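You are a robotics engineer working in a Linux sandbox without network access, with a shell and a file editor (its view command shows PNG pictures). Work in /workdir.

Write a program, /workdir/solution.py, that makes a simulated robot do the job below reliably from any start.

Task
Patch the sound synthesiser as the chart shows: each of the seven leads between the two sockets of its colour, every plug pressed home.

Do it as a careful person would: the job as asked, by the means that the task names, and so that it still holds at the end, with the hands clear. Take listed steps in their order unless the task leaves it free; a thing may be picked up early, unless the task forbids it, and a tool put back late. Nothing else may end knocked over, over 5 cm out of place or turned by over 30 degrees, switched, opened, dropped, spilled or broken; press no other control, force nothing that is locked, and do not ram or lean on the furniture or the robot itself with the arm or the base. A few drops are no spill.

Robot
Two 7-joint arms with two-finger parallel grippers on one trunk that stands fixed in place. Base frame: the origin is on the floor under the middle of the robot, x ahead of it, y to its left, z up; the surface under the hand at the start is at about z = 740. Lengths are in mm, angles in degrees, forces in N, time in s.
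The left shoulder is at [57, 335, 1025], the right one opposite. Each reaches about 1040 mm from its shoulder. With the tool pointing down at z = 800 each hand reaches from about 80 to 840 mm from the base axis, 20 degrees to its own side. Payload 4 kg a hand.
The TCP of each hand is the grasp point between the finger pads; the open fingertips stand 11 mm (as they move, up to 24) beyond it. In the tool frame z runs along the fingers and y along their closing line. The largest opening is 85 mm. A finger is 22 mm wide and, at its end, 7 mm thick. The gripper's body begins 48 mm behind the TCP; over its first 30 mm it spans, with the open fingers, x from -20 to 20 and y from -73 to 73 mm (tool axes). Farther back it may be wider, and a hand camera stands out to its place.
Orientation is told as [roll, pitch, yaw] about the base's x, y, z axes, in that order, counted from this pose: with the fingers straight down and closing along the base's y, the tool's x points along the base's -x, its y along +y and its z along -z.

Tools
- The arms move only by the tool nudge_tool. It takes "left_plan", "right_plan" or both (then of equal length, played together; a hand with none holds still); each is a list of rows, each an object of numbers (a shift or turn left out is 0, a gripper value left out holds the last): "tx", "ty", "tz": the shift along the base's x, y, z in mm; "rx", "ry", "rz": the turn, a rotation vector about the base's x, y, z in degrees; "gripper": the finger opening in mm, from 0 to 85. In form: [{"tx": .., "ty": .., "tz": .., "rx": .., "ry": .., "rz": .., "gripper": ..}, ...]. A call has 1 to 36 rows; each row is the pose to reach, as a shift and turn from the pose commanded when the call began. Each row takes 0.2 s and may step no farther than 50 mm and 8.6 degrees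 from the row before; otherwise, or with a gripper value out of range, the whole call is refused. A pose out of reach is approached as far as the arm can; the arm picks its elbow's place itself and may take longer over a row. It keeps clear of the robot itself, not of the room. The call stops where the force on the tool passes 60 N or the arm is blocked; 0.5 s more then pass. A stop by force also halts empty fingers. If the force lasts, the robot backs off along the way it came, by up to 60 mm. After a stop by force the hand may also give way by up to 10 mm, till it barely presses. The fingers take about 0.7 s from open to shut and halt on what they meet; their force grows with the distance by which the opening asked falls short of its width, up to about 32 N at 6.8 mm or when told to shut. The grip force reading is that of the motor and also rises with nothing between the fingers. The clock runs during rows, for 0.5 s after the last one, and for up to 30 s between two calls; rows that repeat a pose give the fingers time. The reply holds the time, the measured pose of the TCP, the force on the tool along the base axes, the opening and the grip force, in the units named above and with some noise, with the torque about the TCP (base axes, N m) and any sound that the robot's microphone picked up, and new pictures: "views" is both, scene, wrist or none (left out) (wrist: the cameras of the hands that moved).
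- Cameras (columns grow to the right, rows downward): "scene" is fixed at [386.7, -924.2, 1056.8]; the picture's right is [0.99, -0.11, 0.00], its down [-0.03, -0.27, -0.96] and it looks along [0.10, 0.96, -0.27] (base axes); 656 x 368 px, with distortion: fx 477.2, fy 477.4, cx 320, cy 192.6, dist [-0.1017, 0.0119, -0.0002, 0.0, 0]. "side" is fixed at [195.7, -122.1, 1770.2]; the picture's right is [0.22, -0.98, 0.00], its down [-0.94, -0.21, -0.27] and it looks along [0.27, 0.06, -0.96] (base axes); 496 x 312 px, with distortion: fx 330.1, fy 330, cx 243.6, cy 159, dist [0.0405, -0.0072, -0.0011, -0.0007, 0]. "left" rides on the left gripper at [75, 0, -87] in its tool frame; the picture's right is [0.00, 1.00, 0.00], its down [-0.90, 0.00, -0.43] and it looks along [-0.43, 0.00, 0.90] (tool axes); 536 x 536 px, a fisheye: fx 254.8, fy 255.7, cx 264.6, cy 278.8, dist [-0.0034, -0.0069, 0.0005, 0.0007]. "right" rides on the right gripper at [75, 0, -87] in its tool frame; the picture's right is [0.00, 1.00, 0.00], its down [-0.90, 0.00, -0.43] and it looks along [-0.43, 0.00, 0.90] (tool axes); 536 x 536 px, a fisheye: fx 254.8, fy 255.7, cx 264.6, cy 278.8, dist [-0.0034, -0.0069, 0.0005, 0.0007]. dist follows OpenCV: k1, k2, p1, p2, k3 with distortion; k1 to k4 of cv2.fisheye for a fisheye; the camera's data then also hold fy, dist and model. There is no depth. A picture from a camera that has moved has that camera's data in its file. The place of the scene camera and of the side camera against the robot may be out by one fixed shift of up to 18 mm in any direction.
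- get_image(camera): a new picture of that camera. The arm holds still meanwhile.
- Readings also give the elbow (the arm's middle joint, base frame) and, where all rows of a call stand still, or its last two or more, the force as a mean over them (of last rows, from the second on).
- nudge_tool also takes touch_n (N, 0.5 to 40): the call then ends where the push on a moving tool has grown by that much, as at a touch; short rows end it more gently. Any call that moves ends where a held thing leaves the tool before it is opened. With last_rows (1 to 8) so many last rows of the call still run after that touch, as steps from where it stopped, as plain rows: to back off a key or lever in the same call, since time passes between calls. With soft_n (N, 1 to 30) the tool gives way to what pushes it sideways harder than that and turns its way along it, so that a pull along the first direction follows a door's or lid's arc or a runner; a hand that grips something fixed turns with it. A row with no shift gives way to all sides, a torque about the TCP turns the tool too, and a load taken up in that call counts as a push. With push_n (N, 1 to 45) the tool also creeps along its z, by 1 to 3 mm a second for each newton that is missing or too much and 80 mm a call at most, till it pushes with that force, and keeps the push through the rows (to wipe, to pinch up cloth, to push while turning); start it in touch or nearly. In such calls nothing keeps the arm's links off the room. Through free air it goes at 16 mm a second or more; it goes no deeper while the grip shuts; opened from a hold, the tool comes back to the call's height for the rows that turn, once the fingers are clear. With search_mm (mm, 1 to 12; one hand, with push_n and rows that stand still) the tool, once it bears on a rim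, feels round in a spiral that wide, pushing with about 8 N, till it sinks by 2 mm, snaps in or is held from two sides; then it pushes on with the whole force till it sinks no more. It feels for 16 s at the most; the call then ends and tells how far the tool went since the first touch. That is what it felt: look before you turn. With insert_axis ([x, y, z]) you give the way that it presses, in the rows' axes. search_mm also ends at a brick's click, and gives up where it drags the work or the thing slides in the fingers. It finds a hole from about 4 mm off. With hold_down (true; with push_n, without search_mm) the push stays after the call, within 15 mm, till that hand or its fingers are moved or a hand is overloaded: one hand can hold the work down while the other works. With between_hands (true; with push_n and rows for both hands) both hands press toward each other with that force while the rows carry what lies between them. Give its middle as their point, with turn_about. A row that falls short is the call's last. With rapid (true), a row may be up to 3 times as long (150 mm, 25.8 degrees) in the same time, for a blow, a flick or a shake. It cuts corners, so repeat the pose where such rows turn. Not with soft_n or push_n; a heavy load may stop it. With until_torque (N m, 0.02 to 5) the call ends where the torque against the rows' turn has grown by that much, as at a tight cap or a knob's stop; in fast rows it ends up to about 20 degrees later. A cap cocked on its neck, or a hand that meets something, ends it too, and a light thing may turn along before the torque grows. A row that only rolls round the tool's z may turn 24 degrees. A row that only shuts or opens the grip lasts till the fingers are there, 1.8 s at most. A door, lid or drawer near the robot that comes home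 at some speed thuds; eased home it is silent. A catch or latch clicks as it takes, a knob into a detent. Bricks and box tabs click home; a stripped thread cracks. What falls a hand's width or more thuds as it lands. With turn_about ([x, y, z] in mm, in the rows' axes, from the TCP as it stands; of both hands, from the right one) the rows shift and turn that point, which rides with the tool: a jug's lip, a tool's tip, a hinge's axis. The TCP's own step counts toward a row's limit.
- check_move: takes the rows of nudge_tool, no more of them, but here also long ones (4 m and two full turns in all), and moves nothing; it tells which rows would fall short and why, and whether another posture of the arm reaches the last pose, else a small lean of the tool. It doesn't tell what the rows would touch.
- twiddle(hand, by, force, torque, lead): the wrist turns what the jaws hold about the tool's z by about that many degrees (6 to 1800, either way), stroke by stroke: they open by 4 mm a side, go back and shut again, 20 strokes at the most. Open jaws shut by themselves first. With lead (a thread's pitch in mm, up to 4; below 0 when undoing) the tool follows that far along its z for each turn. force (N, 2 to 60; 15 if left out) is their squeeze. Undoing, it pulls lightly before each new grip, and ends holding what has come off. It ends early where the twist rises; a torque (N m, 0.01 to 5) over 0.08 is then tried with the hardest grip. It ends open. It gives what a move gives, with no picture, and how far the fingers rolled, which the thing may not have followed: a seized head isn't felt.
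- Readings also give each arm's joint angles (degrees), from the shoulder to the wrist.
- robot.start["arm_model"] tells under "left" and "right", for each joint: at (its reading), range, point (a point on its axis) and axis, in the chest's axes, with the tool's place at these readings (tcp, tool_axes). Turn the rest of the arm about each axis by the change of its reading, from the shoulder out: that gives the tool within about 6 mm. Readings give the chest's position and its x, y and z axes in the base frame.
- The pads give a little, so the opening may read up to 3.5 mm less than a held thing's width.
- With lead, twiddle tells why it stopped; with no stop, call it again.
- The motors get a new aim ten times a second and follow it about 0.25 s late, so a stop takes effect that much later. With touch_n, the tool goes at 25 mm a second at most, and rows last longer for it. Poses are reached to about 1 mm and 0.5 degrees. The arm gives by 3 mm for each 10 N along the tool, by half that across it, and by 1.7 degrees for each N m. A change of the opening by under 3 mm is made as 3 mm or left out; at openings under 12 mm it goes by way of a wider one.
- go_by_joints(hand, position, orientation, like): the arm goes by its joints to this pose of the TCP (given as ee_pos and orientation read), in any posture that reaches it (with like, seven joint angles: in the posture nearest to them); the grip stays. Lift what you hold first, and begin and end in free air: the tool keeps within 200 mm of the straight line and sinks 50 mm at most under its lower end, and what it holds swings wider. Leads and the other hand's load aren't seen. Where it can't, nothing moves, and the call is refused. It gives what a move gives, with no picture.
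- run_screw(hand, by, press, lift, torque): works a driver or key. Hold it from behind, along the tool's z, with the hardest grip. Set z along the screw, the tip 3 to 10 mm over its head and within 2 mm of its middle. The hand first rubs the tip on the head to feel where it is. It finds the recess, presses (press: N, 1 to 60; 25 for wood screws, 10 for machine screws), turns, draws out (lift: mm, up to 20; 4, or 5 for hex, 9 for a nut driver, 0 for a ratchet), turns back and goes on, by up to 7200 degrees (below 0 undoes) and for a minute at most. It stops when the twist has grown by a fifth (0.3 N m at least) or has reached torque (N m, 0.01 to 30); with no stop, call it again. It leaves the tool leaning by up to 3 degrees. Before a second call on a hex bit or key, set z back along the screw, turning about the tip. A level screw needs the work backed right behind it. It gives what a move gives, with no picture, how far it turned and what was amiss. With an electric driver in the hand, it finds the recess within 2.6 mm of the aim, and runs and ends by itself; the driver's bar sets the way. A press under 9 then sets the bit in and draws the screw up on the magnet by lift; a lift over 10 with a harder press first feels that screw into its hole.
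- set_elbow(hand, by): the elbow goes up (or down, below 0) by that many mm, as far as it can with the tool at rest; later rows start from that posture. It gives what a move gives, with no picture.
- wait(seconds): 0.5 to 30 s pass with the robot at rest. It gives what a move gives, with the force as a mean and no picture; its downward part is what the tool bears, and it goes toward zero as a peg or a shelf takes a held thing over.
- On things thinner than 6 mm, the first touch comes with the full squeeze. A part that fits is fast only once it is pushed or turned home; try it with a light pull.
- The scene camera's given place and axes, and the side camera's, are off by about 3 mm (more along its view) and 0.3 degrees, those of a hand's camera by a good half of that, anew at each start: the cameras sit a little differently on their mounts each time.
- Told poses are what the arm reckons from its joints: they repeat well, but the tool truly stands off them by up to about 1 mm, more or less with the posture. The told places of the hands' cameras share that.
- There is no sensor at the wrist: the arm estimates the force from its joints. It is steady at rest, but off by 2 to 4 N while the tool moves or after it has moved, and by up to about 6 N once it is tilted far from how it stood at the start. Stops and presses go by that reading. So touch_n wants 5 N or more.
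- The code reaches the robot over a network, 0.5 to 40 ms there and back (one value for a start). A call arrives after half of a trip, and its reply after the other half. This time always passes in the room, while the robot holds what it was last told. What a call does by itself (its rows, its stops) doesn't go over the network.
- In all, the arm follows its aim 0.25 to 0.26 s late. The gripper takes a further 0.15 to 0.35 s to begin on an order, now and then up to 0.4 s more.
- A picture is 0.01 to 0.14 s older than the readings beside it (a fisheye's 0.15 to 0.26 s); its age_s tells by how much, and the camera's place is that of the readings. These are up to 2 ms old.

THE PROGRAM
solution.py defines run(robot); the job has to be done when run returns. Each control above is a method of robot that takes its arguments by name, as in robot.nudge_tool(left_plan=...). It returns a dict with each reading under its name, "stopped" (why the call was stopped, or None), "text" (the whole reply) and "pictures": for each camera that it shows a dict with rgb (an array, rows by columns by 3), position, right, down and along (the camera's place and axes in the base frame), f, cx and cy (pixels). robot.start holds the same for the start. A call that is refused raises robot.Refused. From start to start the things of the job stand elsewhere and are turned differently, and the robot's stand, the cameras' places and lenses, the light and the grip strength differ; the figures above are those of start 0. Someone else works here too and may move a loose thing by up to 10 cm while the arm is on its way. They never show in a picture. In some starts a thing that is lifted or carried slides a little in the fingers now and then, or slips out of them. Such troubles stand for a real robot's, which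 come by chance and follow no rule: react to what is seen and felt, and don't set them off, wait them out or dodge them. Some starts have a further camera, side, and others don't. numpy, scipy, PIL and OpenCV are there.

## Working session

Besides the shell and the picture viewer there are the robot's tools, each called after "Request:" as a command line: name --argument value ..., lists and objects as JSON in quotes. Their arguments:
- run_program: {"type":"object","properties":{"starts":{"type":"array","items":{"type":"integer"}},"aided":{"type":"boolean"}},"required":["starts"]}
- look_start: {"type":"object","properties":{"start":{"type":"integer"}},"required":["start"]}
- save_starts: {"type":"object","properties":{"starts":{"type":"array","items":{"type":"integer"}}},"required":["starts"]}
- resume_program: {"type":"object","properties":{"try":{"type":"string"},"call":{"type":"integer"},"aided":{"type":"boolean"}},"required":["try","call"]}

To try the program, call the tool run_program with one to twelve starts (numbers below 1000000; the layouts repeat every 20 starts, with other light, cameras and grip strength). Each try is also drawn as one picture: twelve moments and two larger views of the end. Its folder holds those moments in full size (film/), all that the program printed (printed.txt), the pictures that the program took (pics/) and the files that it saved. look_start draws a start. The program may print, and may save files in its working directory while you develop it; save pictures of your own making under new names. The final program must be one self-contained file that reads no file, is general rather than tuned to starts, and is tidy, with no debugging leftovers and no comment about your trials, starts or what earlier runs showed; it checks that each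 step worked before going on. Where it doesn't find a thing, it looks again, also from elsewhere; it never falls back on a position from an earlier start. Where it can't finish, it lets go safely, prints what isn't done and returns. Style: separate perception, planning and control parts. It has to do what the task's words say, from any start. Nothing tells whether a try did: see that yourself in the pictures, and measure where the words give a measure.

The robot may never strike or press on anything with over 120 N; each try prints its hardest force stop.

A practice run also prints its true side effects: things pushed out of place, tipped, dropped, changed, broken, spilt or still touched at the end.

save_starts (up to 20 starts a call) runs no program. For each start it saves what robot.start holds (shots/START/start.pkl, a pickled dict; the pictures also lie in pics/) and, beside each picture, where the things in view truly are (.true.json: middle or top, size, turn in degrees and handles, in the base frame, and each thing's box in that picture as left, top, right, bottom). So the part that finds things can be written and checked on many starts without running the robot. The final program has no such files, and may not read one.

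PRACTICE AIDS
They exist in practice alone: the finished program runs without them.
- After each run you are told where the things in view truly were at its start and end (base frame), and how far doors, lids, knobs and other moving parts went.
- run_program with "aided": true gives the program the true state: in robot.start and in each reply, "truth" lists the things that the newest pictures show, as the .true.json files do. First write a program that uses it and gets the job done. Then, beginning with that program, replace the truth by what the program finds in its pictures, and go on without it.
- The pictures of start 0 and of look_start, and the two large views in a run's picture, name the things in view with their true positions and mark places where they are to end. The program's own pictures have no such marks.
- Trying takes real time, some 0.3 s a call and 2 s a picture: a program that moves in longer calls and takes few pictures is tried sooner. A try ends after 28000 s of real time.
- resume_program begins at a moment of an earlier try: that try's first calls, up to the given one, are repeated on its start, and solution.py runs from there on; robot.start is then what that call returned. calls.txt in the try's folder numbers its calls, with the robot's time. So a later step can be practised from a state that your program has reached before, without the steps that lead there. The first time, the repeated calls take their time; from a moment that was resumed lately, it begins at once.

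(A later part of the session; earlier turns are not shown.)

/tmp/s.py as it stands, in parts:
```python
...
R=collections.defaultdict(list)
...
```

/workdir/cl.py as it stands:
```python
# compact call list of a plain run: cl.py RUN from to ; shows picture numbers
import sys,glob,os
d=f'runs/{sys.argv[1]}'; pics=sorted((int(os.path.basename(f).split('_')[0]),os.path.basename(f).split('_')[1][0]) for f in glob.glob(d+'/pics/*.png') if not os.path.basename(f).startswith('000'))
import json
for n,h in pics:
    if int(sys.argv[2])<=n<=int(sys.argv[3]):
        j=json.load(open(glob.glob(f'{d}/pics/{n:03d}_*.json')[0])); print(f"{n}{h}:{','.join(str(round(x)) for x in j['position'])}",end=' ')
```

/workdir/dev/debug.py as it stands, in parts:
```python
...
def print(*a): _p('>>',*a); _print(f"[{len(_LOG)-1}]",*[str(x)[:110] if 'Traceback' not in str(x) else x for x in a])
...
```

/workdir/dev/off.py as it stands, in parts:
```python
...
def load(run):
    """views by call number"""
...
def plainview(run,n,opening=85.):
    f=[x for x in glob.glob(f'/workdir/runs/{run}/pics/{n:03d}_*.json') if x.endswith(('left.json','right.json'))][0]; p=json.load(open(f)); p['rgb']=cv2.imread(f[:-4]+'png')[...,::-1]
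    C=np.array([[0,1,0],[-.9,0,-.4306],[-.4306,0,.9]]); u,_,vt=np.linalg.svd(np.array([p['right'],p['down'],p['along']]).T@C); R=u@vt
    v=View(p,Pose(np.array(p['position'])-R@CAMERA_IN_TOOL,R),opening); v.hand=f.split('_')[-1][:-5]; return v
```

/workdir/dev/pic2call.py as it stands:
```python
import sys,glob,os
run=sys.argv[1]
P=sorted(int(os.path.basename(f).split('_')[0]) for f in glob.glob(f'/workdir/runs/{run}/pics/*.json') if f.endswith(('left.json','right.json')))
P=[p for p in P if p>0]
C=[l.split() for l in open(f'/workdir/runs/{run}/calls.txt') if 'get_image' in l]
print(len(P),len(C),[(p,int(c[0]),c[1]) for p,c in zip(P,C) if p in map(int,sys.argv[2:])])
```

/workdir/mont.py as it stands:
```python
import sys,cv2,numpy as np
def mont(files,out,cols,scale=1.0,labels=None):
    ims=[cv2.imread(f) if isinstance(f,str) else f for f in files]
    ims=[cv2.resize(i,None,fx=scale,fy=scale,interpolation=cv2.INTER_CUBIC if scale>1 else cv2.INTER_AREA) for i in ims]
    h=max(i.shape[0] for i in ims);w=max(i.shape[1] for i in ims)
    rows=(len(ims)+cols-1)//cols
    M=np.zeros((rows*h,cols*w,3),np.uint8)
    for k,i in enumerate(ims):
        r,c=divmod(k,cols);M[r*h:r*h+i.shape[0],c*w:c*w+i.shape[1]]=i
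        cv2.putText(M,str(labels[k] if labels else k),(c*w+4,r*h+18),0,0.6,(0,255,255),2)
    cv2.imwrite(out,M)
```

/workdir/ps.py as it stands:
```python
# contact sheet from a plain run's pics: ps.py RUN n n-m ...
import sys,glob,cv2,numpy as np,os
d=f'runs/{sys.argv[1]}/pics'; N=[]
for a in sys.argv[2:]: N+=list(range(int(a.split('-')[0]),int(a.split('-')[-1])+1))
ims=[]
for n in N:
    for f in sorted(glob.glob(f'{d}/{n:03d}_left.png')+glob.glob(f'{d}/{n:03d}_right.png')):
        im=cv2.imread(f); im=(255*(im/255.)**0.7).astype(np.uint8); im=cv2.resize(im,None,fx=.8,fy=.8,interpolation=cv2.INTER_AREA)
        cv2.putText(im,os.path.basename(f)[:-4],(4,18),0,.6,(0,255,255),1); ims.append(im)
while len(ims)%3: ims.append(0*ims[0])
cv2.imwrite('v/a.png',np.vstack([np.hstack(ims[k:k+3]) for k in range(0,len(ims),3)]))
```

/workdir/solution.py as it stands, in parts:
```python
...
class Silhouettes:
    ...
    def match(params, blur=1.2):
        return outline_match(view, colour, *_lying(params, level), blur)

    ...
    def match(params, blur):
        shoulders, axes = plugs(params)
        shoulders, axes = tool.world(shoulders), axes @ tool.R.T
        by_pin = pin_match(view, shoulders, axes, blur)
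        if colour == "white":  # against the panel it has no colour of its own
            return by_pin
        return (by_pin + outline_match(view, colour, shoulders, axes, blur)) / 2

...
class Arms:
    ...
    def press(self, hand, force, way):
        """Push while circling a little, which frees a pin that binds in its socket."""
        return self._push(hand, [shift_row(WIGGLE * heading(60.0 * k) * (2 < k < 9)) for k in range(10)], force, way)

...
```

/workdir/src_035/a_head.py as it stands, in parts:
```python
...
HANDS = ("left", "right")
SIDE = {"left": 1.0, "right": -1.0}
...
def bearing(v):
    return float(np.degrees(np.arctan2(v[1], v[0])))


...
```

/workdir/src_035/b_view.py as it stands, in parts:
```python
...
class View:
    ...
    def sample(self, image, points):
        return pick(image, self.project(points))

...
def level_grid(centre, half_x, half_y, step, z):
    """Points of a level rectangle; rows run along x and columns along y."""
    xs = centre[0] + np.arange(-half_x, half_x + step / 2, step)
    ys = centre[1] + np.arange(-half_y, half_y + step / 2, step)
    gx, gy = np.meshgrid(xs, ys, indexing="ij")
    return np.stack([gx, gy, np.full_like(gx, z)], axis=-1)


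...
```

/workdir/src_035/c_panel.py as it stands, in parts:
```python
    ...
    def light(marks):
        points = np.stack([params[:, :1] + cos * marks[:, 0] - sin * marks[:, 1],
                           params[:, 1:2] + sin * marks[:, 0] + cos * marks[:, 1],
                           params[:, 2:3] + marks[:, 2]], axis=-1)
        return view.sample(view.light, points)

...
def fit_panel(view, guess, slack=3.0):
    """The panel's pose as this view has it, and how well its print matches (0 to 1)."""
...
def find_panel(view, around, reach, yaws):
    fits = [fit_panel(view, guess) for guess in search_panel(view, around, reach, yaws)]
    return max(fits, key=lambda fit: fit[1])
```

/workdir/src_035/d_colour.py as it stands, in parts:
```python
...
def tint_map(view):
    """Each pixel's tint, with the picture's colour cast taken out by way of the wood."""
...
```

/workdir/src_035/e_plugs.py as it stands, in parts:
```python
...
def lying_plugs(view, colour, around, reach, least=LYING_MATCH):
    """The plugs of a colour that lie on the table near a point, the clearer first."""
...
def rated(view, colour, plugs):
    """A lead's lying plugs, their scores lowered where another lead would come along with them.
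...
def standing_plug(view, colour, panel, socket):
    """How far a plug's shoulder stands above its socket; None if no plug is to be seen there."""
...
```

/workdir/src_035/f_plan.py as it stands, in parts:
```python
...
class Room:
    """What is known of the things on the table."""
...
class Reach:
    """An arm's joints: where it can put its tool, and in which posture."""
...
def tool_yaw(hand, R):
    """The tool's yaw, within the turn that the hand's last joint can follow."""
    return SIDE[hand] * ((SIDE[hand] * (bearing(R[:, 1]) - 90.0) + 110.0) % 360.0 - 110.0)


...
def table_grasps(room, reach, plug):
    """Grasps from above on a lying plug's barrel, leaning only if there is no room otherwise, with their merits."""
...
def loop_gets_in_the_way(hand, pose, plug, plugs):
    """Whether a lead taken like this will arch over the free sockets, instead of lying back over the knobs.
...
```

View /workdir/runs/035_start91/film.png

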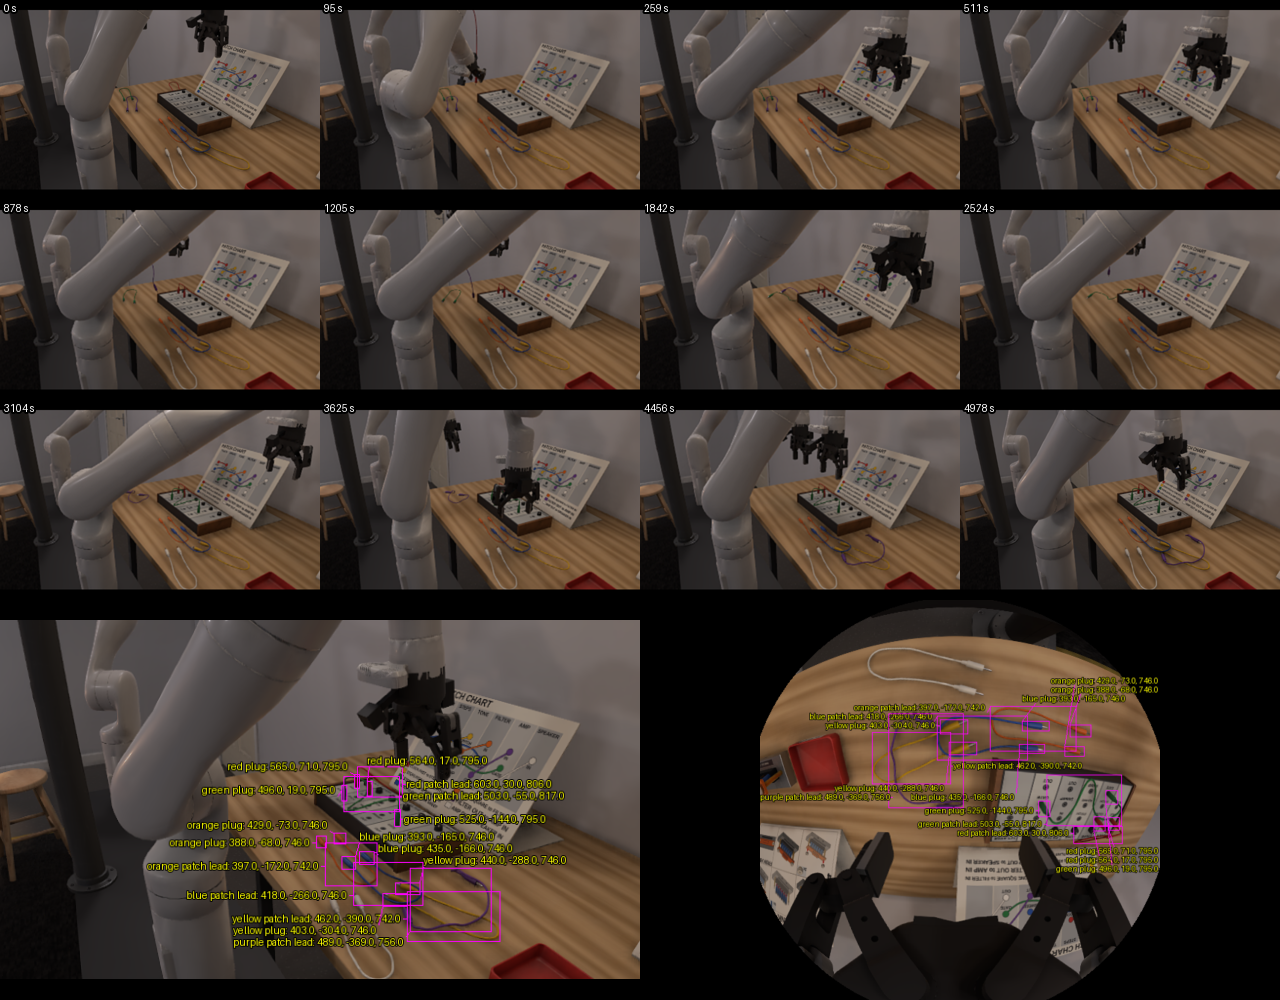

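```bash
cd /workdir && cat src/b_view.py | sed -n 1,110p; python3 - <<'E'
import cv2,numpy as np,glob
ims=[cv2.imread(glob.glob(f'runs/035_start91/pics/{n:03d}_*.png')[0]) for n in (10,11,14,40,45,102)]
cv2.imwrite('v/a.png',cv2.resize(np.vstack([np.hstack(ims[:3]),np.hstack(ims[3:])]),None,fx=.8,fy=.8,interpolation=cv2.INTER_AREA))
E
```

```text
# ======================================================================================
# Perception: cameras
# ======================================================================================

FIELD_OF_VIEW = 58.0


class View:
    """A picture from a hand's fisheye camera, with the pose of the tool that carried it."""

    def __init__(self, picture, tool, opening, mount=CAMERA_IN_TOOL):
        self.rgb = np.asarray(picture["rgb"], np.float32)
        self.tool, self.opening = tool, opening
        self.position = tool.world(mount)
        u, _, vt = np.linalg.svd(np.array([picture["right"], picture["down"], picture["along"]], float))
        self.axes = u @ vt
        self.focal = np.array([picture["f"], picture.get("fy", picture["f"])], float)
        self.centre = np.array([picture["cx"], picture["cy"]], float)
        self.dist = np.asarray(picture.get("dist", np.zeros(4)), float)
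        self.log = np.log(cv2.GaussianBlur(self.rgb, (0, 0), 0.6) + 6.0)
        self.light = self.log.mean(axis=2)
        self.maps = {}

    def _bend(self, angle):
        k, a = self.dist, angle * angle
        return 1 + a * (k[0] + a * (k[1] + a * (k[2] + a * k[3])))

    def project(self, points):
        q = (np.asarray(points, float) - self.position) @ self.axes.T
        radius = np.maximum(np.hypot(q[..., 0], q[..., 1]), 1e-9)
        angle = np.minimum(np.arctan2(radius, q[..., 2]), 1.5)
        return q[..., :2] * (angle * self._bend(angle) / radius)[..., None] * self.focal + self.centre

    def ray(self, pixels):
        flat = (np.asarray(pixels, float) - self.centre) / self.focal
        bent = np.maximum(np.linalg.norm(flat, axis=-1), 1e-9)
        angle = bent
        for _ in range(5):
            angle = bent / self._bend(angle)
        q = np.concatenate([flat * (np.sin(angle) / bent)[..., None], np.cos(angle)[..., None]], axis=-1)
        return q @ self.axes

    def on_level(self, pixels, z):
        ray = self.ray(pixels)
        return self.position + ray * ((z - self.position[2]) / np.minimum(ray[..., 2], -1e-3))[..., None]

    def sample(self, image, points):
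        return pick(image, self.project(points))

    def in_field(self, points):
        return unit(np.asarray(points, float) - self.position) @ self.axes[2] > np.cos(np.radians(FIELD_OF_VIEW))

    def behind_gripper(self, points):
        """Whether the line of sight to each point runs into the camera's own gripper."""
        eye = self.tool.local(self.position)
        way = self.tool.local(points) - eye
        half = self.opening / 2
        tip = finger_tip(self.opening)
        hidden = np.zeros(way.shape[:-1], bool)
        for x in (19.0, 11.0, 0.0, -11.0):
            share = (x - eye[0]) / np.minimum(way[..., 0], -1e-6)
            y, z = np.abs(eye[1] + share * way[..., 1]), eye[2] + share * way[..., 2]
            pad = (z < tip + 1) & (y > half - 0.5) & (y < half + 10 + 0.12 * (tip - z)) & (x < 12)
            links = (z < tip - 34) & (y > np.interp(z, [-50, tip - 40], [3, half - 1])) \
                & (y < np.interp(z, [-70, tip - 34], [80, half + 30]))
            hidden |= (share < 1) & (pad | links | ((z < -44) & (y < 80)))
        return hidden

    def sees(self, points):
        return self.in_field(points) & ~self.behind_gripper(points)


def finger_tip(opening):
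    """How far the fingertips stand beyond the TCP."""
    return float(np.interp(opening, [0, 12, 25, 40, 55, 70, 85], [24.0, 24.0, 23.5, 22.0, 19.6, 16.0, 11.0]))


def pick(image, pixels):
    """Bilinear samples of an image at pixel positions of any shape."""
    flat = np.asarray(pixels, np.float32).reshape(-1, 2)
    count, width = len(flat), 4096
    padded = np.zeros((-(-count // width) * width, 2), np.float32) if count > width else flat
    if count > width:
        padded[:count] = flat
    grid = padded.reshape(-1, min(width, len(padded)), 2)
    values = cv2.remap(image, grid, None, cv2.INTER_LINEAR, borderMode=cv2.BORDER_REPLICATE)
    return values.reshape((-1,) + image.shape[2:])[:count].reshape(np.shape(pixels)[:-1] + image.shape[2:])


def level_grid(centre, half_x, half_y, step, z):
    """Points of a level rectangle; rows run along x and columns along y."""
    xs = centre[0] + np.arange(-half_x, half_x + step / 2, step)
    ys = centre[1] + np.arange(-half_y, half_y + step / 2, step)
    gx, gy = np.meshgrid(xs, ys, indexing="ij")
    return np.stack([gx, gy, np.full_like(gx, z)], axis=-1)


def climb(score, start, steps, rounds=4, shrink=0.5):
    """Maximise a score that takes many parameter rows at once, by a shrinking pattern search."""
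    best, steps = np.array(start, float), np.array(steps, float)
    if len(best) <= 4:
        pattern = np.array(list(itertools.product((0, -1, 1), repeat=len(best))), float)
    else:
        every = np.array(list(itertools.product((0, -1, 1), repeat=len(best))), float)
        pattern = every[np.abs(every).sum(axis=1) <= 3]
    value = 0.0
    for _ in range(rounds):
        for _ in range(12):
            trials = best + pattern * steps
```

View /workdir/v/a.png

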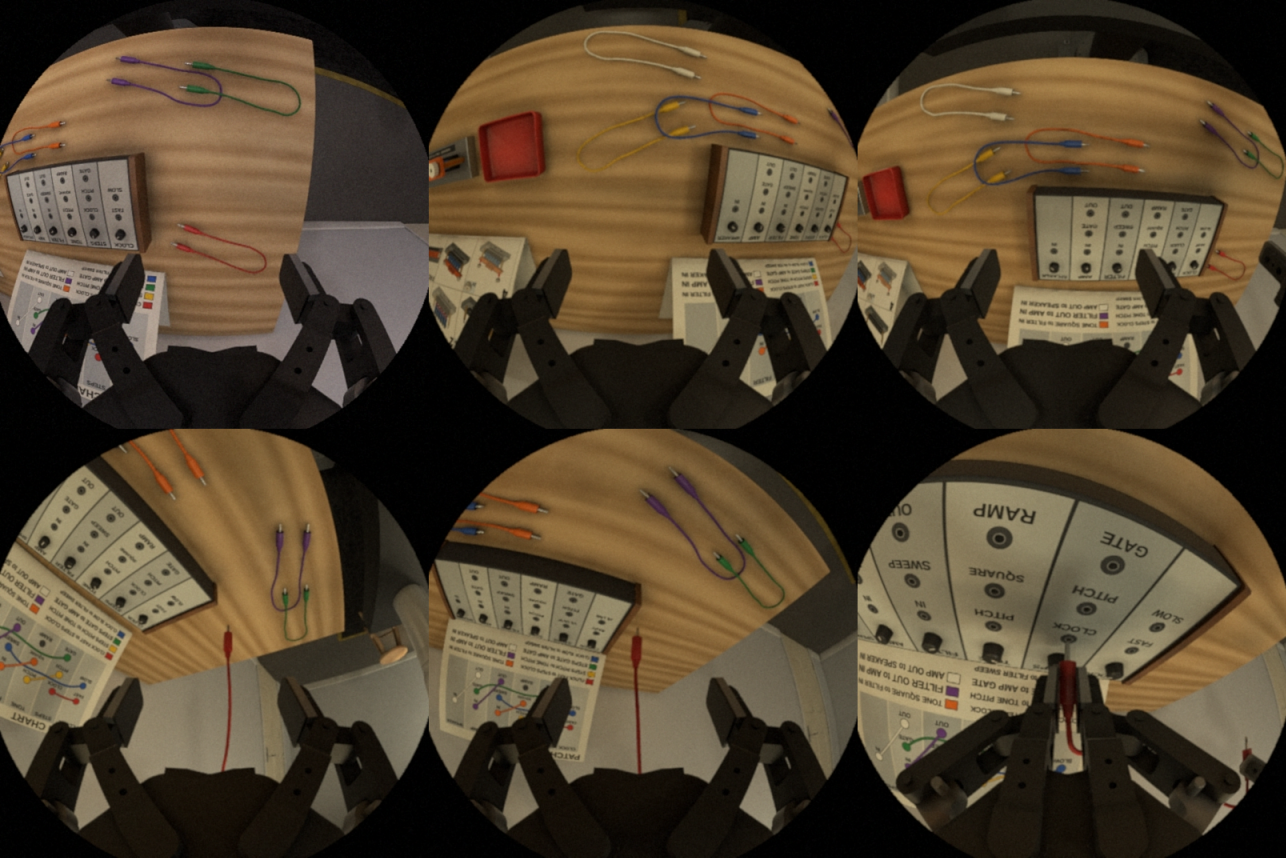

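```bash
cd /workdir && cat > /tmp/t5.py <<'E'
exec(open('/workdir/dev/off.py').read())
runs=sorted(os.path.basename(r) for r in glob.glob('runs/028_*')+glob.glob('runs/03[25]_*'))
def modes(v):
    tint=v.log[...,::2]-v.log[...,1:2]; lit=tint[::3,::3][v.light[::3,::3]>np.log(45.)]
    def ms(w):
        for _ in range(12):
            near=lit[np.linalg.norm(lit-w,axis=1)<0.1]
            if len(near)<50: return w*np.nan,0
            w=near.mean(axis=0)
        return w,len(near)
    return tint,ms
rows=[]
for run in runs:
    for h in HANDS:
        fs=sorted(glob.glob(f'runs/{run}/pics/0[01]?_{h}.json'))
        for f in fs:
            p=json.load(open(f))
            if 1055<p['position'][2]<1085 and abs(p['position'][1])>100 and p['along'][2]<-.85 and not f.endswith(f'000_{h}.json'): break
        v=plainview(run,int(os.path.basename(f)[:3])); tint,ms=modes(v)
        g=level_grid(v.position+(60,-SIDE[h]*0,0),90,90,4,740).reshape(-1,3); w,n=ms(np.median(v.sample(tint,g),axis=0))
        nt,m=ms(w+(-.22,.33)); used=(tint-tint_map(v))[0,0]
        rows.append((run,h,w,n,nt-w,m,used-w))
for r in sorted(rows,key=lambda r:r[2][1])[:6]+sorted(rows,key=lambda r:r[2][1])[-3:]+sorted(rows,key=lambda r:r[2][0])[:3]+sorted(rows,key=lambda r:r[2][0])[-3:]: print(*[np.round(x,2) if isinstance(x,np.ndarray) else x for x in r])
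W=np.array([r[2] for r in rows]); D=np.array([r[4] for r in rows]); print(len(W),W.mean(0),W.std(0),np.nanmean(D,0),np.nanstd(D,0))
E
python3 - <<'E'
import numpy as np; np.set_printoptions(precision=3)
exec(open('/tmp/t5.py').read().replace("runs=sorted","np.set_printoptions(precision=2,suppress=True)\nruns=sorted"))
E
```

```text
035_start91 right [ 0.29 -0.56] 12127 [-0.19  0.29] 5488 [-0.18  0.29]
032_start42 right [ 0.33 -0.43] 12111 [-0.19  0.28] 5617 [0. 0.]
032_start43 right [ 0.32 -0.43] 11961 [-0.2  0.3] 6444 [0. 0.]
032_start43 left [ 0.31 -0.42] 9421 [-0.18  0.3 ] 8565 [0. 0.]
035_start59 right [ 0.28 -0.42] 12270 [-0.18  0.3 ] 5194 [0. 0.]
032_start44 right [ 0.33 -0.41] 11667 [-0.21  0.29] 5003 [0. 0.]
035_start58 right [ 0.17 -0.3 ] 10713 [-0.19  0.28] 5340 [0. 0.]
028_start55 left [ 0.24 -0.3 ] 7330 [-0.16  0.28] 9460 [ 0. -0.]
035_start71 left [ 0.26 -0.3 ] 10197 [-0.19  0.29] 8614 [0. 0.]
035_start58 right [ 0.17 -0.3 ] 10713 [-0.19  0.28] 5340 [0. 0.]
028_start54 left [ 0.2  -0.32] 9432 [-0.17  0.29] 7892 [0. 0.]
035_start97 left [ 0.2  -0.32] 9666 [-0.17  0.29] 9057 [0. 0.]
035_start68 right [ 0.34 -0.41] 11249 [-0.2   0.29] 5412 [0. 0.]
032_start51 left [ 0.34 -0.4 ] 10240 [-0.17  0.29] 8348 [0. 0.]
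032_start45 right [ 0.37 -0.39] 11813 [-0.19  0.27] 5186 [0. 0.]
64 [ 0.27 -0.36] [0.04 0.04] [-0.18  0.29] [0.01 0.01]
```

Request:
save_starts --starts '[1000,1001,1002,1003,1004,1005,1006,1007,1008,1009,1010,1011,1012,1013,1014,1015,1016,1017,1018,1019]'

```text
shots/1000: start.pkl, pics/000_scene.true.json, pics/000_right.true.json, pics/000_left.true.json, pics/000_side.true.json
shots/1001: start.pkl, pics/000_scene.true.json, pics/000_right.true.json, pics/000_left.true.json, pics/000_side.true.json
shots/1002: start.pkl, pics/000_scene.true.json, pics/000_right.true.json, pics/000_left.true.json, pics/000_side.true.json
shots/1003: start.pkl, pics/000_scene.true.json, pics/000_right.true.json, pics/000_left.true.json, pics/000_side.true.json
shots/1004: start.pkl, pics/000_scene.true.json, pics/000_right.true.json, pics/000_left.true.json, pics/000_side.true.json
shots/1005: start.pkl, pics/000_scene.true.json, pics/000_right.true.json, pics/000_left.true.json, pics/000_side.true.json
shots/1006: start.pkl, pics/000_scene.true.json, pics/000_right.true.json, pics/000_left.true.json, pics/000_side.true.json
shots/1007: start.pkl, pics/000_scene.true.json, pics/000_right.true.json, pics/000_left.true.json, pics/000_side.true.json
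shots/1008: start.pkl, pics/000_scene.true.json, pics/000_right.true.json, pics/000_left.true.json, pics/000_side.true.json
shots/1009: start.pkl, pics/000_scene.true.json, pics/000_right.true.json, pics/000_left.true.json, pics/000_side.true.json
shots/1010: start.pkl, pics/000_scene.true.json, pics/000_right.true.json, pics/000_left.true.json, pics/000_side.true.json
shots/1011: start.pkl, pics/000_scene.true.json, pics/000_right.true.json, pics/000_left.true.json, pics/000_side.true.json
shots/1012: start.pkl, pics/000_scene.true.json, pics/000_right.true.json, pics/000_left.true.json, pics/000_side.true.json
shots/1013: start.pkl, pics/000_scene.true.json, pics/000_right.true.json, pics/000_left.true.json, pics/000_side.true.json
shots/1014: start.pkl, pics/000_scene.true.json, pics/000_right.true.json, pics/000_left.true.json, pics/000_side.true.json
shots/1015: start.pkl, pics/000_scene.true.json, pics/000_right.true.json, pics/000_left.true.json, pics/000_side.true.json
shots/1016: start.pkl, pics/000_scene.true.json, pics/000_right.true.json, pics/000_left.true.json, pics/000_side.true.json
shots/1017: start.pkl, pics/000_scene.true.json, pics/000_right.true.json, pics/000_left.true.json, pics/000_side.true.json
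shots/1018: start.pkl, pics/000_scene.true.json, pics/000_right.true.json, pics/000_left.true.json, pics/000_side.true.json
shots/1019: start.pkl, pics/000_scene.true.json, pics/000_right.true.json, pics/000_left.true.json, pics/000_side.true.json
```

```bash
cd /workdir; python3 cl.py 035_start65 195 290; python3 - <<'E'
L=[l.split() for l in open('runs/035_start65/calls.txt')]
E
python3 dev/pic2call.py 035_start65 210 220 230 240 250 260
```

```text
195l:255,-213,989 198l:302,-272,925 204r:322,-136,1007 206r:322,-136,1007 208r:236,-17,983 210r:236,-17,983 214r:401,-69,919 216r:410,-178,852 223r:378,-189,866 226l:376,-42,843 233l:374,-44,844 240l:375,-46,845 253l:338,-33,855 265l:383,-46,866 272l:383,-45,868 280l:351,-35,874 282r:554,-316,982 284r:549,-271,892 154 154 [(210, 180, '245.1'), (240, 207, '283.5')]
```

```bash
cd /workdir && python3 - <<'E'
import cv2,numpy as np,glob
ims=[]
for n in (226,233,240,253,265,272,280,int(sorted(glob.glob('runs/035_start65/pics/*_left.png'))[-1].split('/')[-1][:3]),int(sorted(glob.glob('runs/035_start65/pics/*_left.png'))[-2].split('/')[-1][:3])):
    im=cv2.imread(glob.glob(f'runs/035_start65/pics/{n:03d}_*.png')[0]); im=(255*(im/255.)**.7).astype(np.uint8)
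    im=cv2.resize(im[130:370,145:385],None,fx=1.8,fy=1.8,interpolation=cv2.INTER_CUBIC); cv2.putText(im,str(n),(4,18),0,.6,(0,255,255),1); ims.append(im)
cv2.imwrite('v/a.png',np.vstack([np.hstack(ims[k:k+3]) for k in (0,3,6)]))
E
sed -n '192,250p' runs/035_start65/calls.txt | sed 's/ s nudge_tool/n/; s/ s get_image/I/' | tr '\n' ';'; grep -l '797' runs/0*/trace.txt 2>/dev/null | head -3
```

```text
192 263.2I;193 266.0n;194 266.0I;195 267.0n;196 267.8n;197 268.5n;198 270.8n;199 272.1n;200 278.1n;201 278.1I;202 279.1n;203 279.8n;204 280.5n;205 282.6n;206 283.5n;207 283.5I;208 284.5n;209 285.2n;210 287.6n;211 290.1n;212 290.8n;213 293.3n;214 294.0n;215 296.6n;216 297.3n;217 299.2n;218 300.4n;219 300.4I;220 301.6n;221 303.1n;222 304.3n;223 306.8n;224 307.5n;225 310.0n;226 310.7n;227 312.1n;228 313.8n;229 315.3n;230 315.4I;231 316.3n;232 317.0n;233 317.8n;234 320.1n;235 321.4n;236 327.3n;237 327.4I;238 328.3n;239 330.6n;240 333.1n;241 333.8n;242 335.4n;243 336.5n;244 336.5I;245 340.4n;246 340.4I;247 342.7n;248 342.7I;249 343.6n;250 345.2n;runs/014_start0/trace.txt
runs/015_start12/trace.txt
runs/016_start7/trace.txt
```

View /workdir/v/a.png

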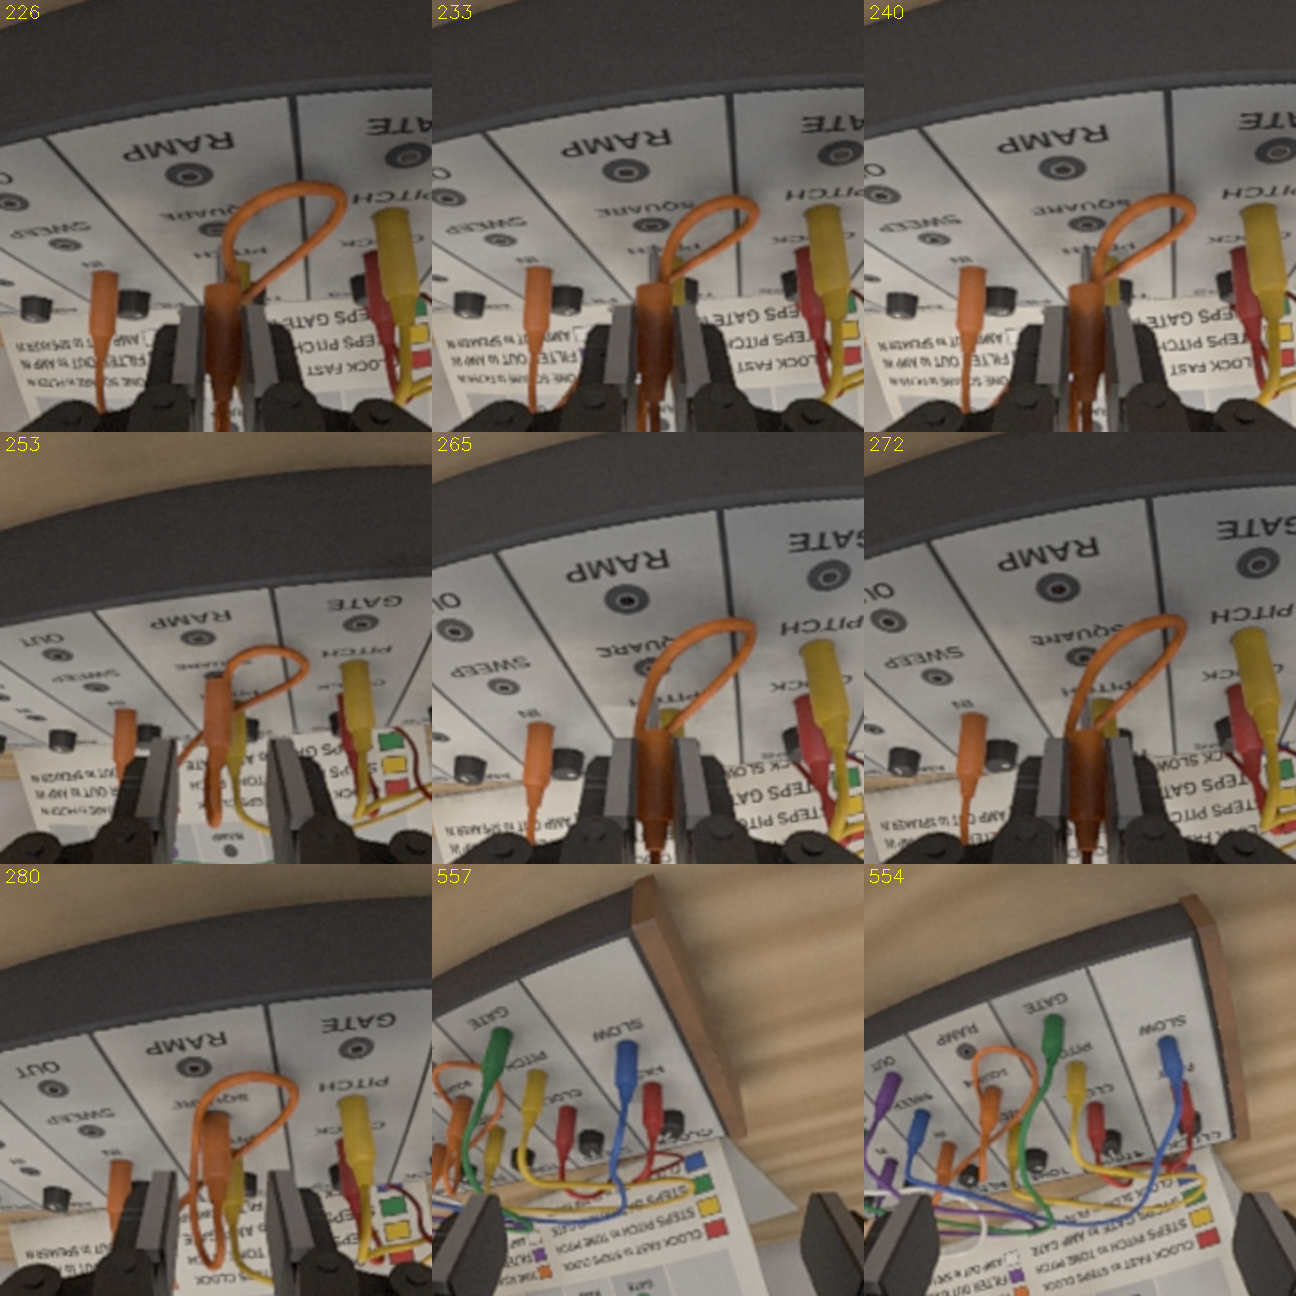

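```bash
cd /workdir && python3 cl.py 035_start65 160 196; echo; cat > /tmp/t6.py <<'E'
exec(open('/workdir/dev/off.py').read())
np.set_printoptions(precision=1,suppress=True)
run='035_start65'
P,q=find_panel(plainview(run,554),(520.,-50.),200.,np.arange(-30.,31.,2.5)); print(P.p,bearing(P.R[:,0]))
for n,o in ((253,26.),(280,26.),(554,85.),(555,85.),(557,85.),(558,85.)):
    v=plainview(run,n,o); p,q=fit_panel(v,P); print(n,round(q,2),standing_plug(v,'orange',p,(2,1)),standing_plug(v,'orange',p,(3,0)),standing_plug(v,'yellow',p,(1,1)))
st=pickle.load(open('shots/5/start.pkl','rb')); reaches={h:Reach(h,st['arm_model'][h],np.array(st['chest position'])) for h in HANDS}
room=Room(panel=P)
for n in map(int,sys.argv[1:]):
    v=plainview(run,n); pl=rated(v,'orange',lying_plugs(v,'orange',(370,-100),170.))
    for p in pl:
        print(n,p.middle,round(bearing(p.axis)),round(p.score,2))
        for h in HANDS:
            for pose,m in table_grasps(room,reaches[h],p): print('   ',h,round(tool_yaw(h,pose.R)),round(m,1),loop_gets_in_the_way(h,pose,p,pl),p.axis@pose.R[:,0]<0)
E
python3 /tmp/t6.py 6
```

```text
166l:354,16,882 168r:340,-90,982 170r:306,-56,892 180l:323,-73,1008 182l:323,-73,1008 184l:323,-73,1008 186l:323,-73,1008 188l:256,-213,989 190l:255,-213,989 192l:255,-213,989 195l:255,-213,989 
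[ 500.7 -105.2  783.9] -3.54816
253 0.87 -0.5 0.5 0.0
280 0.92 -0.5 0.5 0.0
554 0.83 1.0 1.0 1.0
555 0.78 -1.0 0.5 0.5
557 0.76 0.0 1.0 0.5
558 0.72 None None 1.0
6 [ 357.6 -114.8  745.5] 130 0.82
    left 130 -1.4 False True
    right -50 19.8 False False
6 [390.  -88.4 745.5] 128 0.78
    left 128 -12.4 True True
    right -52 8.8 True False
```

```bash
cd /workdir && python3 /tmp/t6.py 168 | tail -8; python3 ps.py 035_start65 6 168 170 186 195 198 206 210 216
```

```text
557 0.76 0.0 1.0 0.5
558 0.72 None None 1.0
168 [386.9 -89.3 745.5] 126 0.99
    left 126 -10.0 True True
    right -54 11.2 True False
168 [ 355.1 -112.6  745.5] 132 0.93
    left 132 -1.4 False True
    right -48 19.8 False False
```

View /workdir/v/a.png

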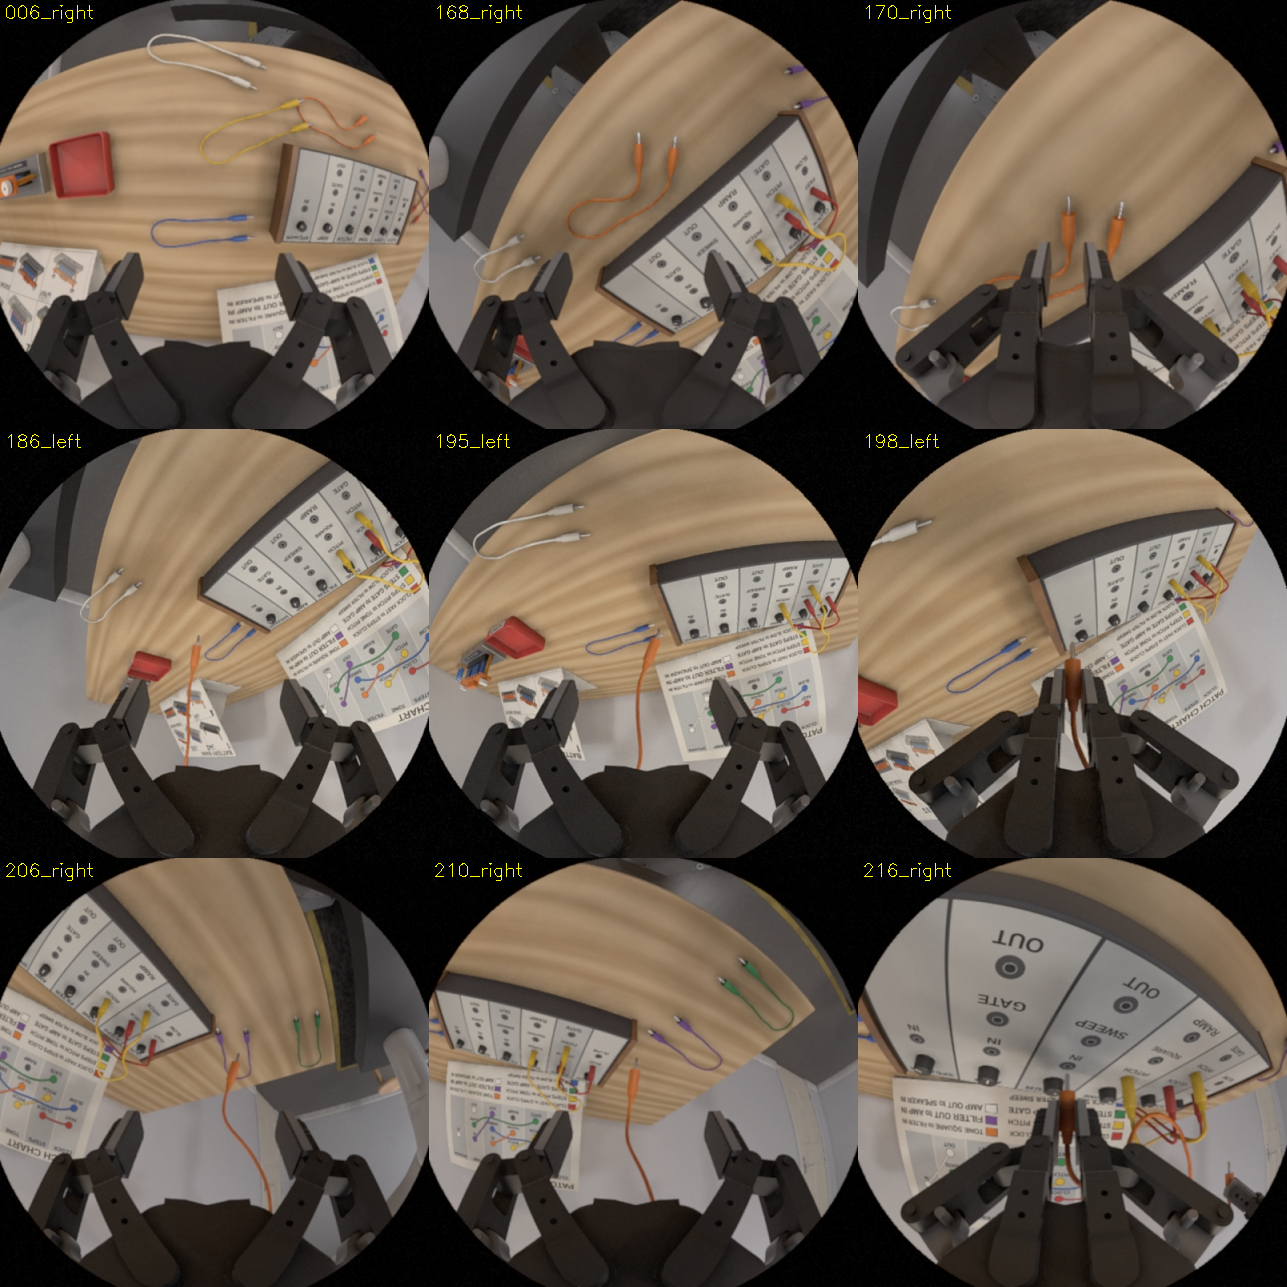

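```bash
cd /workdir && cat > /tmp/t7.py <<'E'
import glob,re,pickle,numpy as np,sys
sys.path.insert(0,'/workdir')
from solution import *
rows=[]
for d in sorted(glob.glob('runs/0[12][0-9]_start*')+glob.glob('runs/03*_start*')):
    if int(d[5:8])<19: continue
    try: T=open(d+'/trace.txt').read().split('\n'); log=pickle.load(open(d+'/log.pkl','rb'))
    except Exception: continue
    ent=None
    for k,l in enumerate(T):
        if (m:=re.match(r'\[(\d+)\|\d+\] plug_in (\w+) (\w+) (.*)',l)): col,hand,sock=m[2],m[3],m[4]; ent=None; cr=0
        if (m:=re.search(r'cord_near ([\d.]+)',l)): cr=float(m[1])
        if (m:=re.match(r'\[(\d+)\|\d+\]\s+enter True',l)): ent=int(m[1])
        if ent and (m:=re.match(r'\[(\d+)\|\d+\]\s+press ([\d.]+) .* (True|False)',l)):
            n=int(m[1]); pr=[j for j in range(ent,n+1) if 'push_n' in log[j][1]][-1]
            e,p,u=log[ent][2],log[pr][2],log[n][2]
            z=lambda o:o[hand+'_ee_pos'][2]; F=lambda o:o[hand+'_contact_force'][2]
            tz=None
            for j in range(n,min(n+5,len(log))):
                t=[x for x in log[j][2].get('truth',[]) if x['name']==col+' plug']
                if t and log[j][0]=='get_image': tz=min(t,key=lambda x:np.linalg.norm(np.array(x['centre'])[:2]-np.array(p[hand+'_ee_pos'])[:2]-(18,0)))['centre'][2]; break
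            rows.append((d[5:],col,sock,cr,float(m[2]),m[3],round(z(e)-z(p),1),F(e),F(p),round(z(e)-z(u),1),F(u),tz))
    del log
pickle.dump(rows,open('/tmp/press.pkl','wb'))
ok=np.array([r[6:11] for r in rows if r[5]=='True' and r[11] is not None and r[11]<795.9 and r[4]==21]); print(len(ok)); print(np.percentile(ok,[0,2,10,50,90,98,100],axis=0).round(1))
for r in rows:
    if r[5]=='False' or (r[11] or 0)>795.9 or r[3]>20: print(r)
E
timeout 550 python3 /tmp/t7.py | cut -c1-130 | head -70
```

```text
200
[[ 3.4 -1.8 16.3  5.4 -1.8]
 [ 5.9  0.6 19.2  5.8  2. ]
 [ 6.1  3.7 20.1  5.9  3.7]
 [ 6.6  6.5 21.2  6.4  6.2]
 [ 7.1  8.4 22.   7.   8.5]
 [ 8.1  9.8 22.9  8.   9.5]
 [10.2 10.3 23.8 10.1 10.4]]
('019_start21', 'red', '(0, 0)', 0.0, 22.0, 'False', 3.1, 2.0, 22.2, 2.9, 4.3, 800.0)
('019_start21', 'red', '(0, 0)', 0.0, 24.0, 'False', 4.5, 2.0, 24.1, 4.2, 2.8, 800.0)
('019_start21', 'purple', '(3, 2)', 0.0, 22.0, 'False', 2.2, 9.2, 21.1, 2.0, 5.3, None)
('019_start21', 'white', '(4, 2)', 5.0, 22.0, 'False', 0.3, 1.8, 21.0, 0.1, 6.5, None)
('019_start22', 'red', '(1, 0)', 0.0, 22.0, 'False', 3.3, 1.2, 21.6, 3.3, 9.4, 801.0)
('019_start22', 'red', '(1, 0)', 0.0, 24.0, 'False', 3.7, 1.2, 23.6, 3.7, 10.1, 800.0)
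('019_start22', 'orange', '(3, 0)', 0.0, 22.0, 'False', 2.7, 5.0, 21.9, 2.6, 7.4, 800.0)
('019_start22', 'purple', '(4, 0)', 0.0, 22.0, 'False', 2.8, 6.6, 22.1, 2.8, 6.0, None)
('019_start22', 'white', '(4, 2)', 112.0, 22.0, 'True', 6.4, 7.3, 21.7, 6.3, 7.5, None)
('019_start23', 'red', '(0, 0)', 0.0, 22.0, 'False', 0.9, 3.6, 22.6, 0.8, 5.2, 802.0)
('019_start23', 'red', '(0, 0)', 0.0, 24.0, 'False', 1.1, 3.6, 23.7, 0.9, 4.4, 801.0)
('019_start23', 'red', '(0, 0)', 0.0, 30.0, 'False', 3.3, 3.6, 29.3, 3.1, 7.7, 818.0)
('019_start23', 'red', '(0, 0)', 0.0, 22.0, 'False', 2.2, 3.7, 21.0, 2.1, 5.2, 800.0)
('019_start23', 'orange', '(2, 1)', 0.0, 22.0, 'False', 1.0, -0.4, 21.6, 0.9, 7.9, 802.0)
('019_start23', 'blue', '(0, 1)', 0.0, 22.0, 'False', 0.6, 1.4, 22.9, 0.5, 5.5, 801.0)
('019_start23', 'purple', '(3, 2)', 6.0, 22.0, 'False', 1.2, 9.4, 21.9, 1.2, 9.2, None)
('019_start23', 'purple', '(3, 2)', 6.0, 24.0, 'False', 2.0, 9.4, 23.5, 2.0, 9.6, None)
('019_start23', 'green', '(1, 2)', 0.0, 22.0, 'False', 2.8, 6.8, 21.2, 3.0, 5.9, 799.0)
('019_start23', 'white', '(4, 2)', 0.0, 22.0, 'False', 0.5, 1.5, 21.3, 0.5, 9.4, None)
('019_start23', 'white', '(4, 2)', 0.0, 24.0, 'False', 1.9, 1.5, 23.1, 1.8, 10.1, None)
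('019_start23', 'white', '(4, 2)', 0.0, 30.0, 'False', 4.5, 1.5, 29.6, 4.4, 12.5, None)
('019_start23', 'white', '(4, 2)', 0.0, 24.0, 'False', 5.6, 4.8, 24.6, 5.5, 6.8, None)
('019_start24', 'red', '(1, 0)', 0.0, 22.0, 'False', 1.7, 1.5, 23.3, 1.6, 4.7, 800.0)
('019_start24', 'blue', '(0, 1)', 0.0, 22.0, 'False', 2.4, -2.1, 21.4, 2.3, 4.0, 801.0)
('019_start26', 'yellow', '(1, 1)', 0.0, 22.0, 'False', 2.4, 8.8, 22.1, 2.4, 7.8, 799.0)
('019_start26', 'orange', '(2, 1)', 0.0, 22.0, 'False', 1.5, 3.3, 22.1, 1.5, 9.3, 801.0)
('019_start26', 'blue', '(0, 1)', 0.0, 22.0, 'False', 2.3, 3.6, 22.7, 2.2, 7.5, 800.0)
('019_start26', 'white', '(5, 0)', 0.0, 22.0, 'False', 0.6, -0.3, 21.7, 0.5, 7.1, None)
('019_start26', 'white', '(4, 2)', 51.0, 22.0, 'True', 10.3, 8.2, 21.2, 10.2, 10.3, None)
('019_start28', 'orange', '(2, 1)', 0.0, 22.0, 'False', 1.8, 7.7, 21.6, 1.7, 6.5, 801.0)
('019_start28', 'orange', '(2, 1)', 0.0, 24.0, 'False', 1.5, 7.7, 23.4, 1.4, 4.8, 800.0)
('019_start28', 'purple', '(3, 2)', 0.0, 22.0, 'False', 4.7, 6.1, 21.7, 4.5, 5.1, None)
('019_start29', 'yellow', '(2, 0)', 0.0, 22.0, 'False', 1.4, 9.5, 21.7, 1.2, 5.0, 800.0)
('019_start29', 'orange', '(3, 0)', 0.0, 22.0, 'False', 1.0, 11.9, 21.4, 0.8, 3.5, 801.0)
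('019_start29', 'orange', '(3, 0)', 0.0, 24.0, 'False', 2.6, 11.9, 23.6, 2.3, 5.6, 801.0)
('019_start29', 'orange', '(3, 0)', 0.0, 30.0, 'False', 5.5, 11.9, 29.0, 5.2, 5.6, 819.0)
('019_start29', 'orange', '(2, 1)', 0.0, 22.0, 'False', 1.5, 0.8, 21.8, 1.4, 7.4, 801.0)
('019_start29', 'purple', '(4, 0)', 164.0, 22.0, 'True', 6.1, 10.9, 22.2, 5.9, 2.0, None)
('019_start29', 'purple', '(3, 2)', 0.0, 22.0, 'False', 2.5, 6.1, 20.9, 2.4, 7.2, None)
('019_start29', 'purple', '(3, 2)', 0.0, 24.0, 'False', 2.4, 6.1, 24.2, 2.3, 7.4, None)
('019_start29', 'purple', '(3, 2)', 0.0, 30.0, 'False', 5.6, 6.1, 29.1, 5.5, 8.2, None)
('019_start29', 'white', '(5, 0)', 0.0, 22.0, 'False', 2.6, 10.2, 20.8, 1.6, 4.1, None)
('019_start30', 'yellow', '(1, 1)', 0.0, 22.0, 'False', 1.2, 5.3, 21.4, 1.1, 4.2, 801.0)
('019_start30', 'orange', '(3, 0)', 0.0, 22.0, 'False', 3.4, 6.5, 21.8, 3.2, 3.2, 802.0)
('019_start30', 'orange', '(3, 0)', 0.0, 24.0, 'False', 4.1, 6.5, 23.7, 3.9, 4.4, 800.0)
('019_start30', 'orange', '(2, 1)', 0.0, 22.0, 'False', 2.3, 5.0, 22.2, 2.2, 4.6, 800.0)
('019_start30', 'green', '(4, 1)', 121.0, 22.0, 'True', 6.3, 7.0, 21.5, 6.1, 2.6, 795.0)
('019_start30', 'green', '(1, 2)', 0.0, 22.0, 'False', 1.1, 4.6, 20.9, 0.8, 4.3, 802.0)
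('019_start30', 'green', '(1, 2)', 0.0, 24.0, 'False', 4.4, 4.6, 23.3, 4.3, 4.8, 800.0)
('019_start30', 'white', '(4, 2)', 187.0, 22.0, 'False', 2.1, 11.5, 21.7, 1.3, 5.5, None)
('019_start30', 'white', '(4, 2)', 187.0, 24.0, 'False', 5.1, 11.5, 23.8, 5.0, 7.3, None)
('019_start30', 'white', '(4, 2)', 187.0, 30.0, 'False', 4.9, 11.5, 6.0, 4.9, 6.0, None)
('019_start30', 'green', '(1, 2)', 0.0, 22.0, 'False', 7.9, 2.5, 20.1, 8.1, 5.5, 799.0)
('019_start30', 'green', '(1, 2)', 0.0, 24.0, 'False', 10.8, 2.5, 23.5, 10.6, 5.3, 791.0)
('021_start23', 'green', '(1, 2)', 0.0, 18.0, 'False', 2.5, 2.2, 6.1, 1.4, 0.1, None)
('022_start33', 'red', '(1, 0)', 0.0, 21.0, 'False', 2.7, 9.3, 21.0, 2.5, 5.2, None)
('022_start34', 'blue', '(3, 1)', 0.0, 21.0, 'False', 1.9, -5.5, 20.7, 1.7, 6.5, None)
('022_start34', 'blue', '(3, 1)', 0.0, 24.0, 'False', 3.5, -5.5, 23.2, 3.3, 6.8, None)
('022_start34', 'white', '(4, 2)', 157.0, 21.0, 'False', 1.5, 8.7, 21.1, 1.5, 9.7, None)
('022_start34', 'white', '(4, 2)', 157.0, 24.0, 'False', 2.9, 8.7, 25.1, 2.9, 10.9, None)
('022_start34', 'white', '(4, 2)', 157.0, 26.0, 'True', 7.5, 8.7, 26.1, 7.4, 12.7, None)
('022_start34', 'white', '(4, 2)', 157.0, 24.0, 'False', 3.6, 8.7, 24.4, 3.5, 12.3, None)
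```

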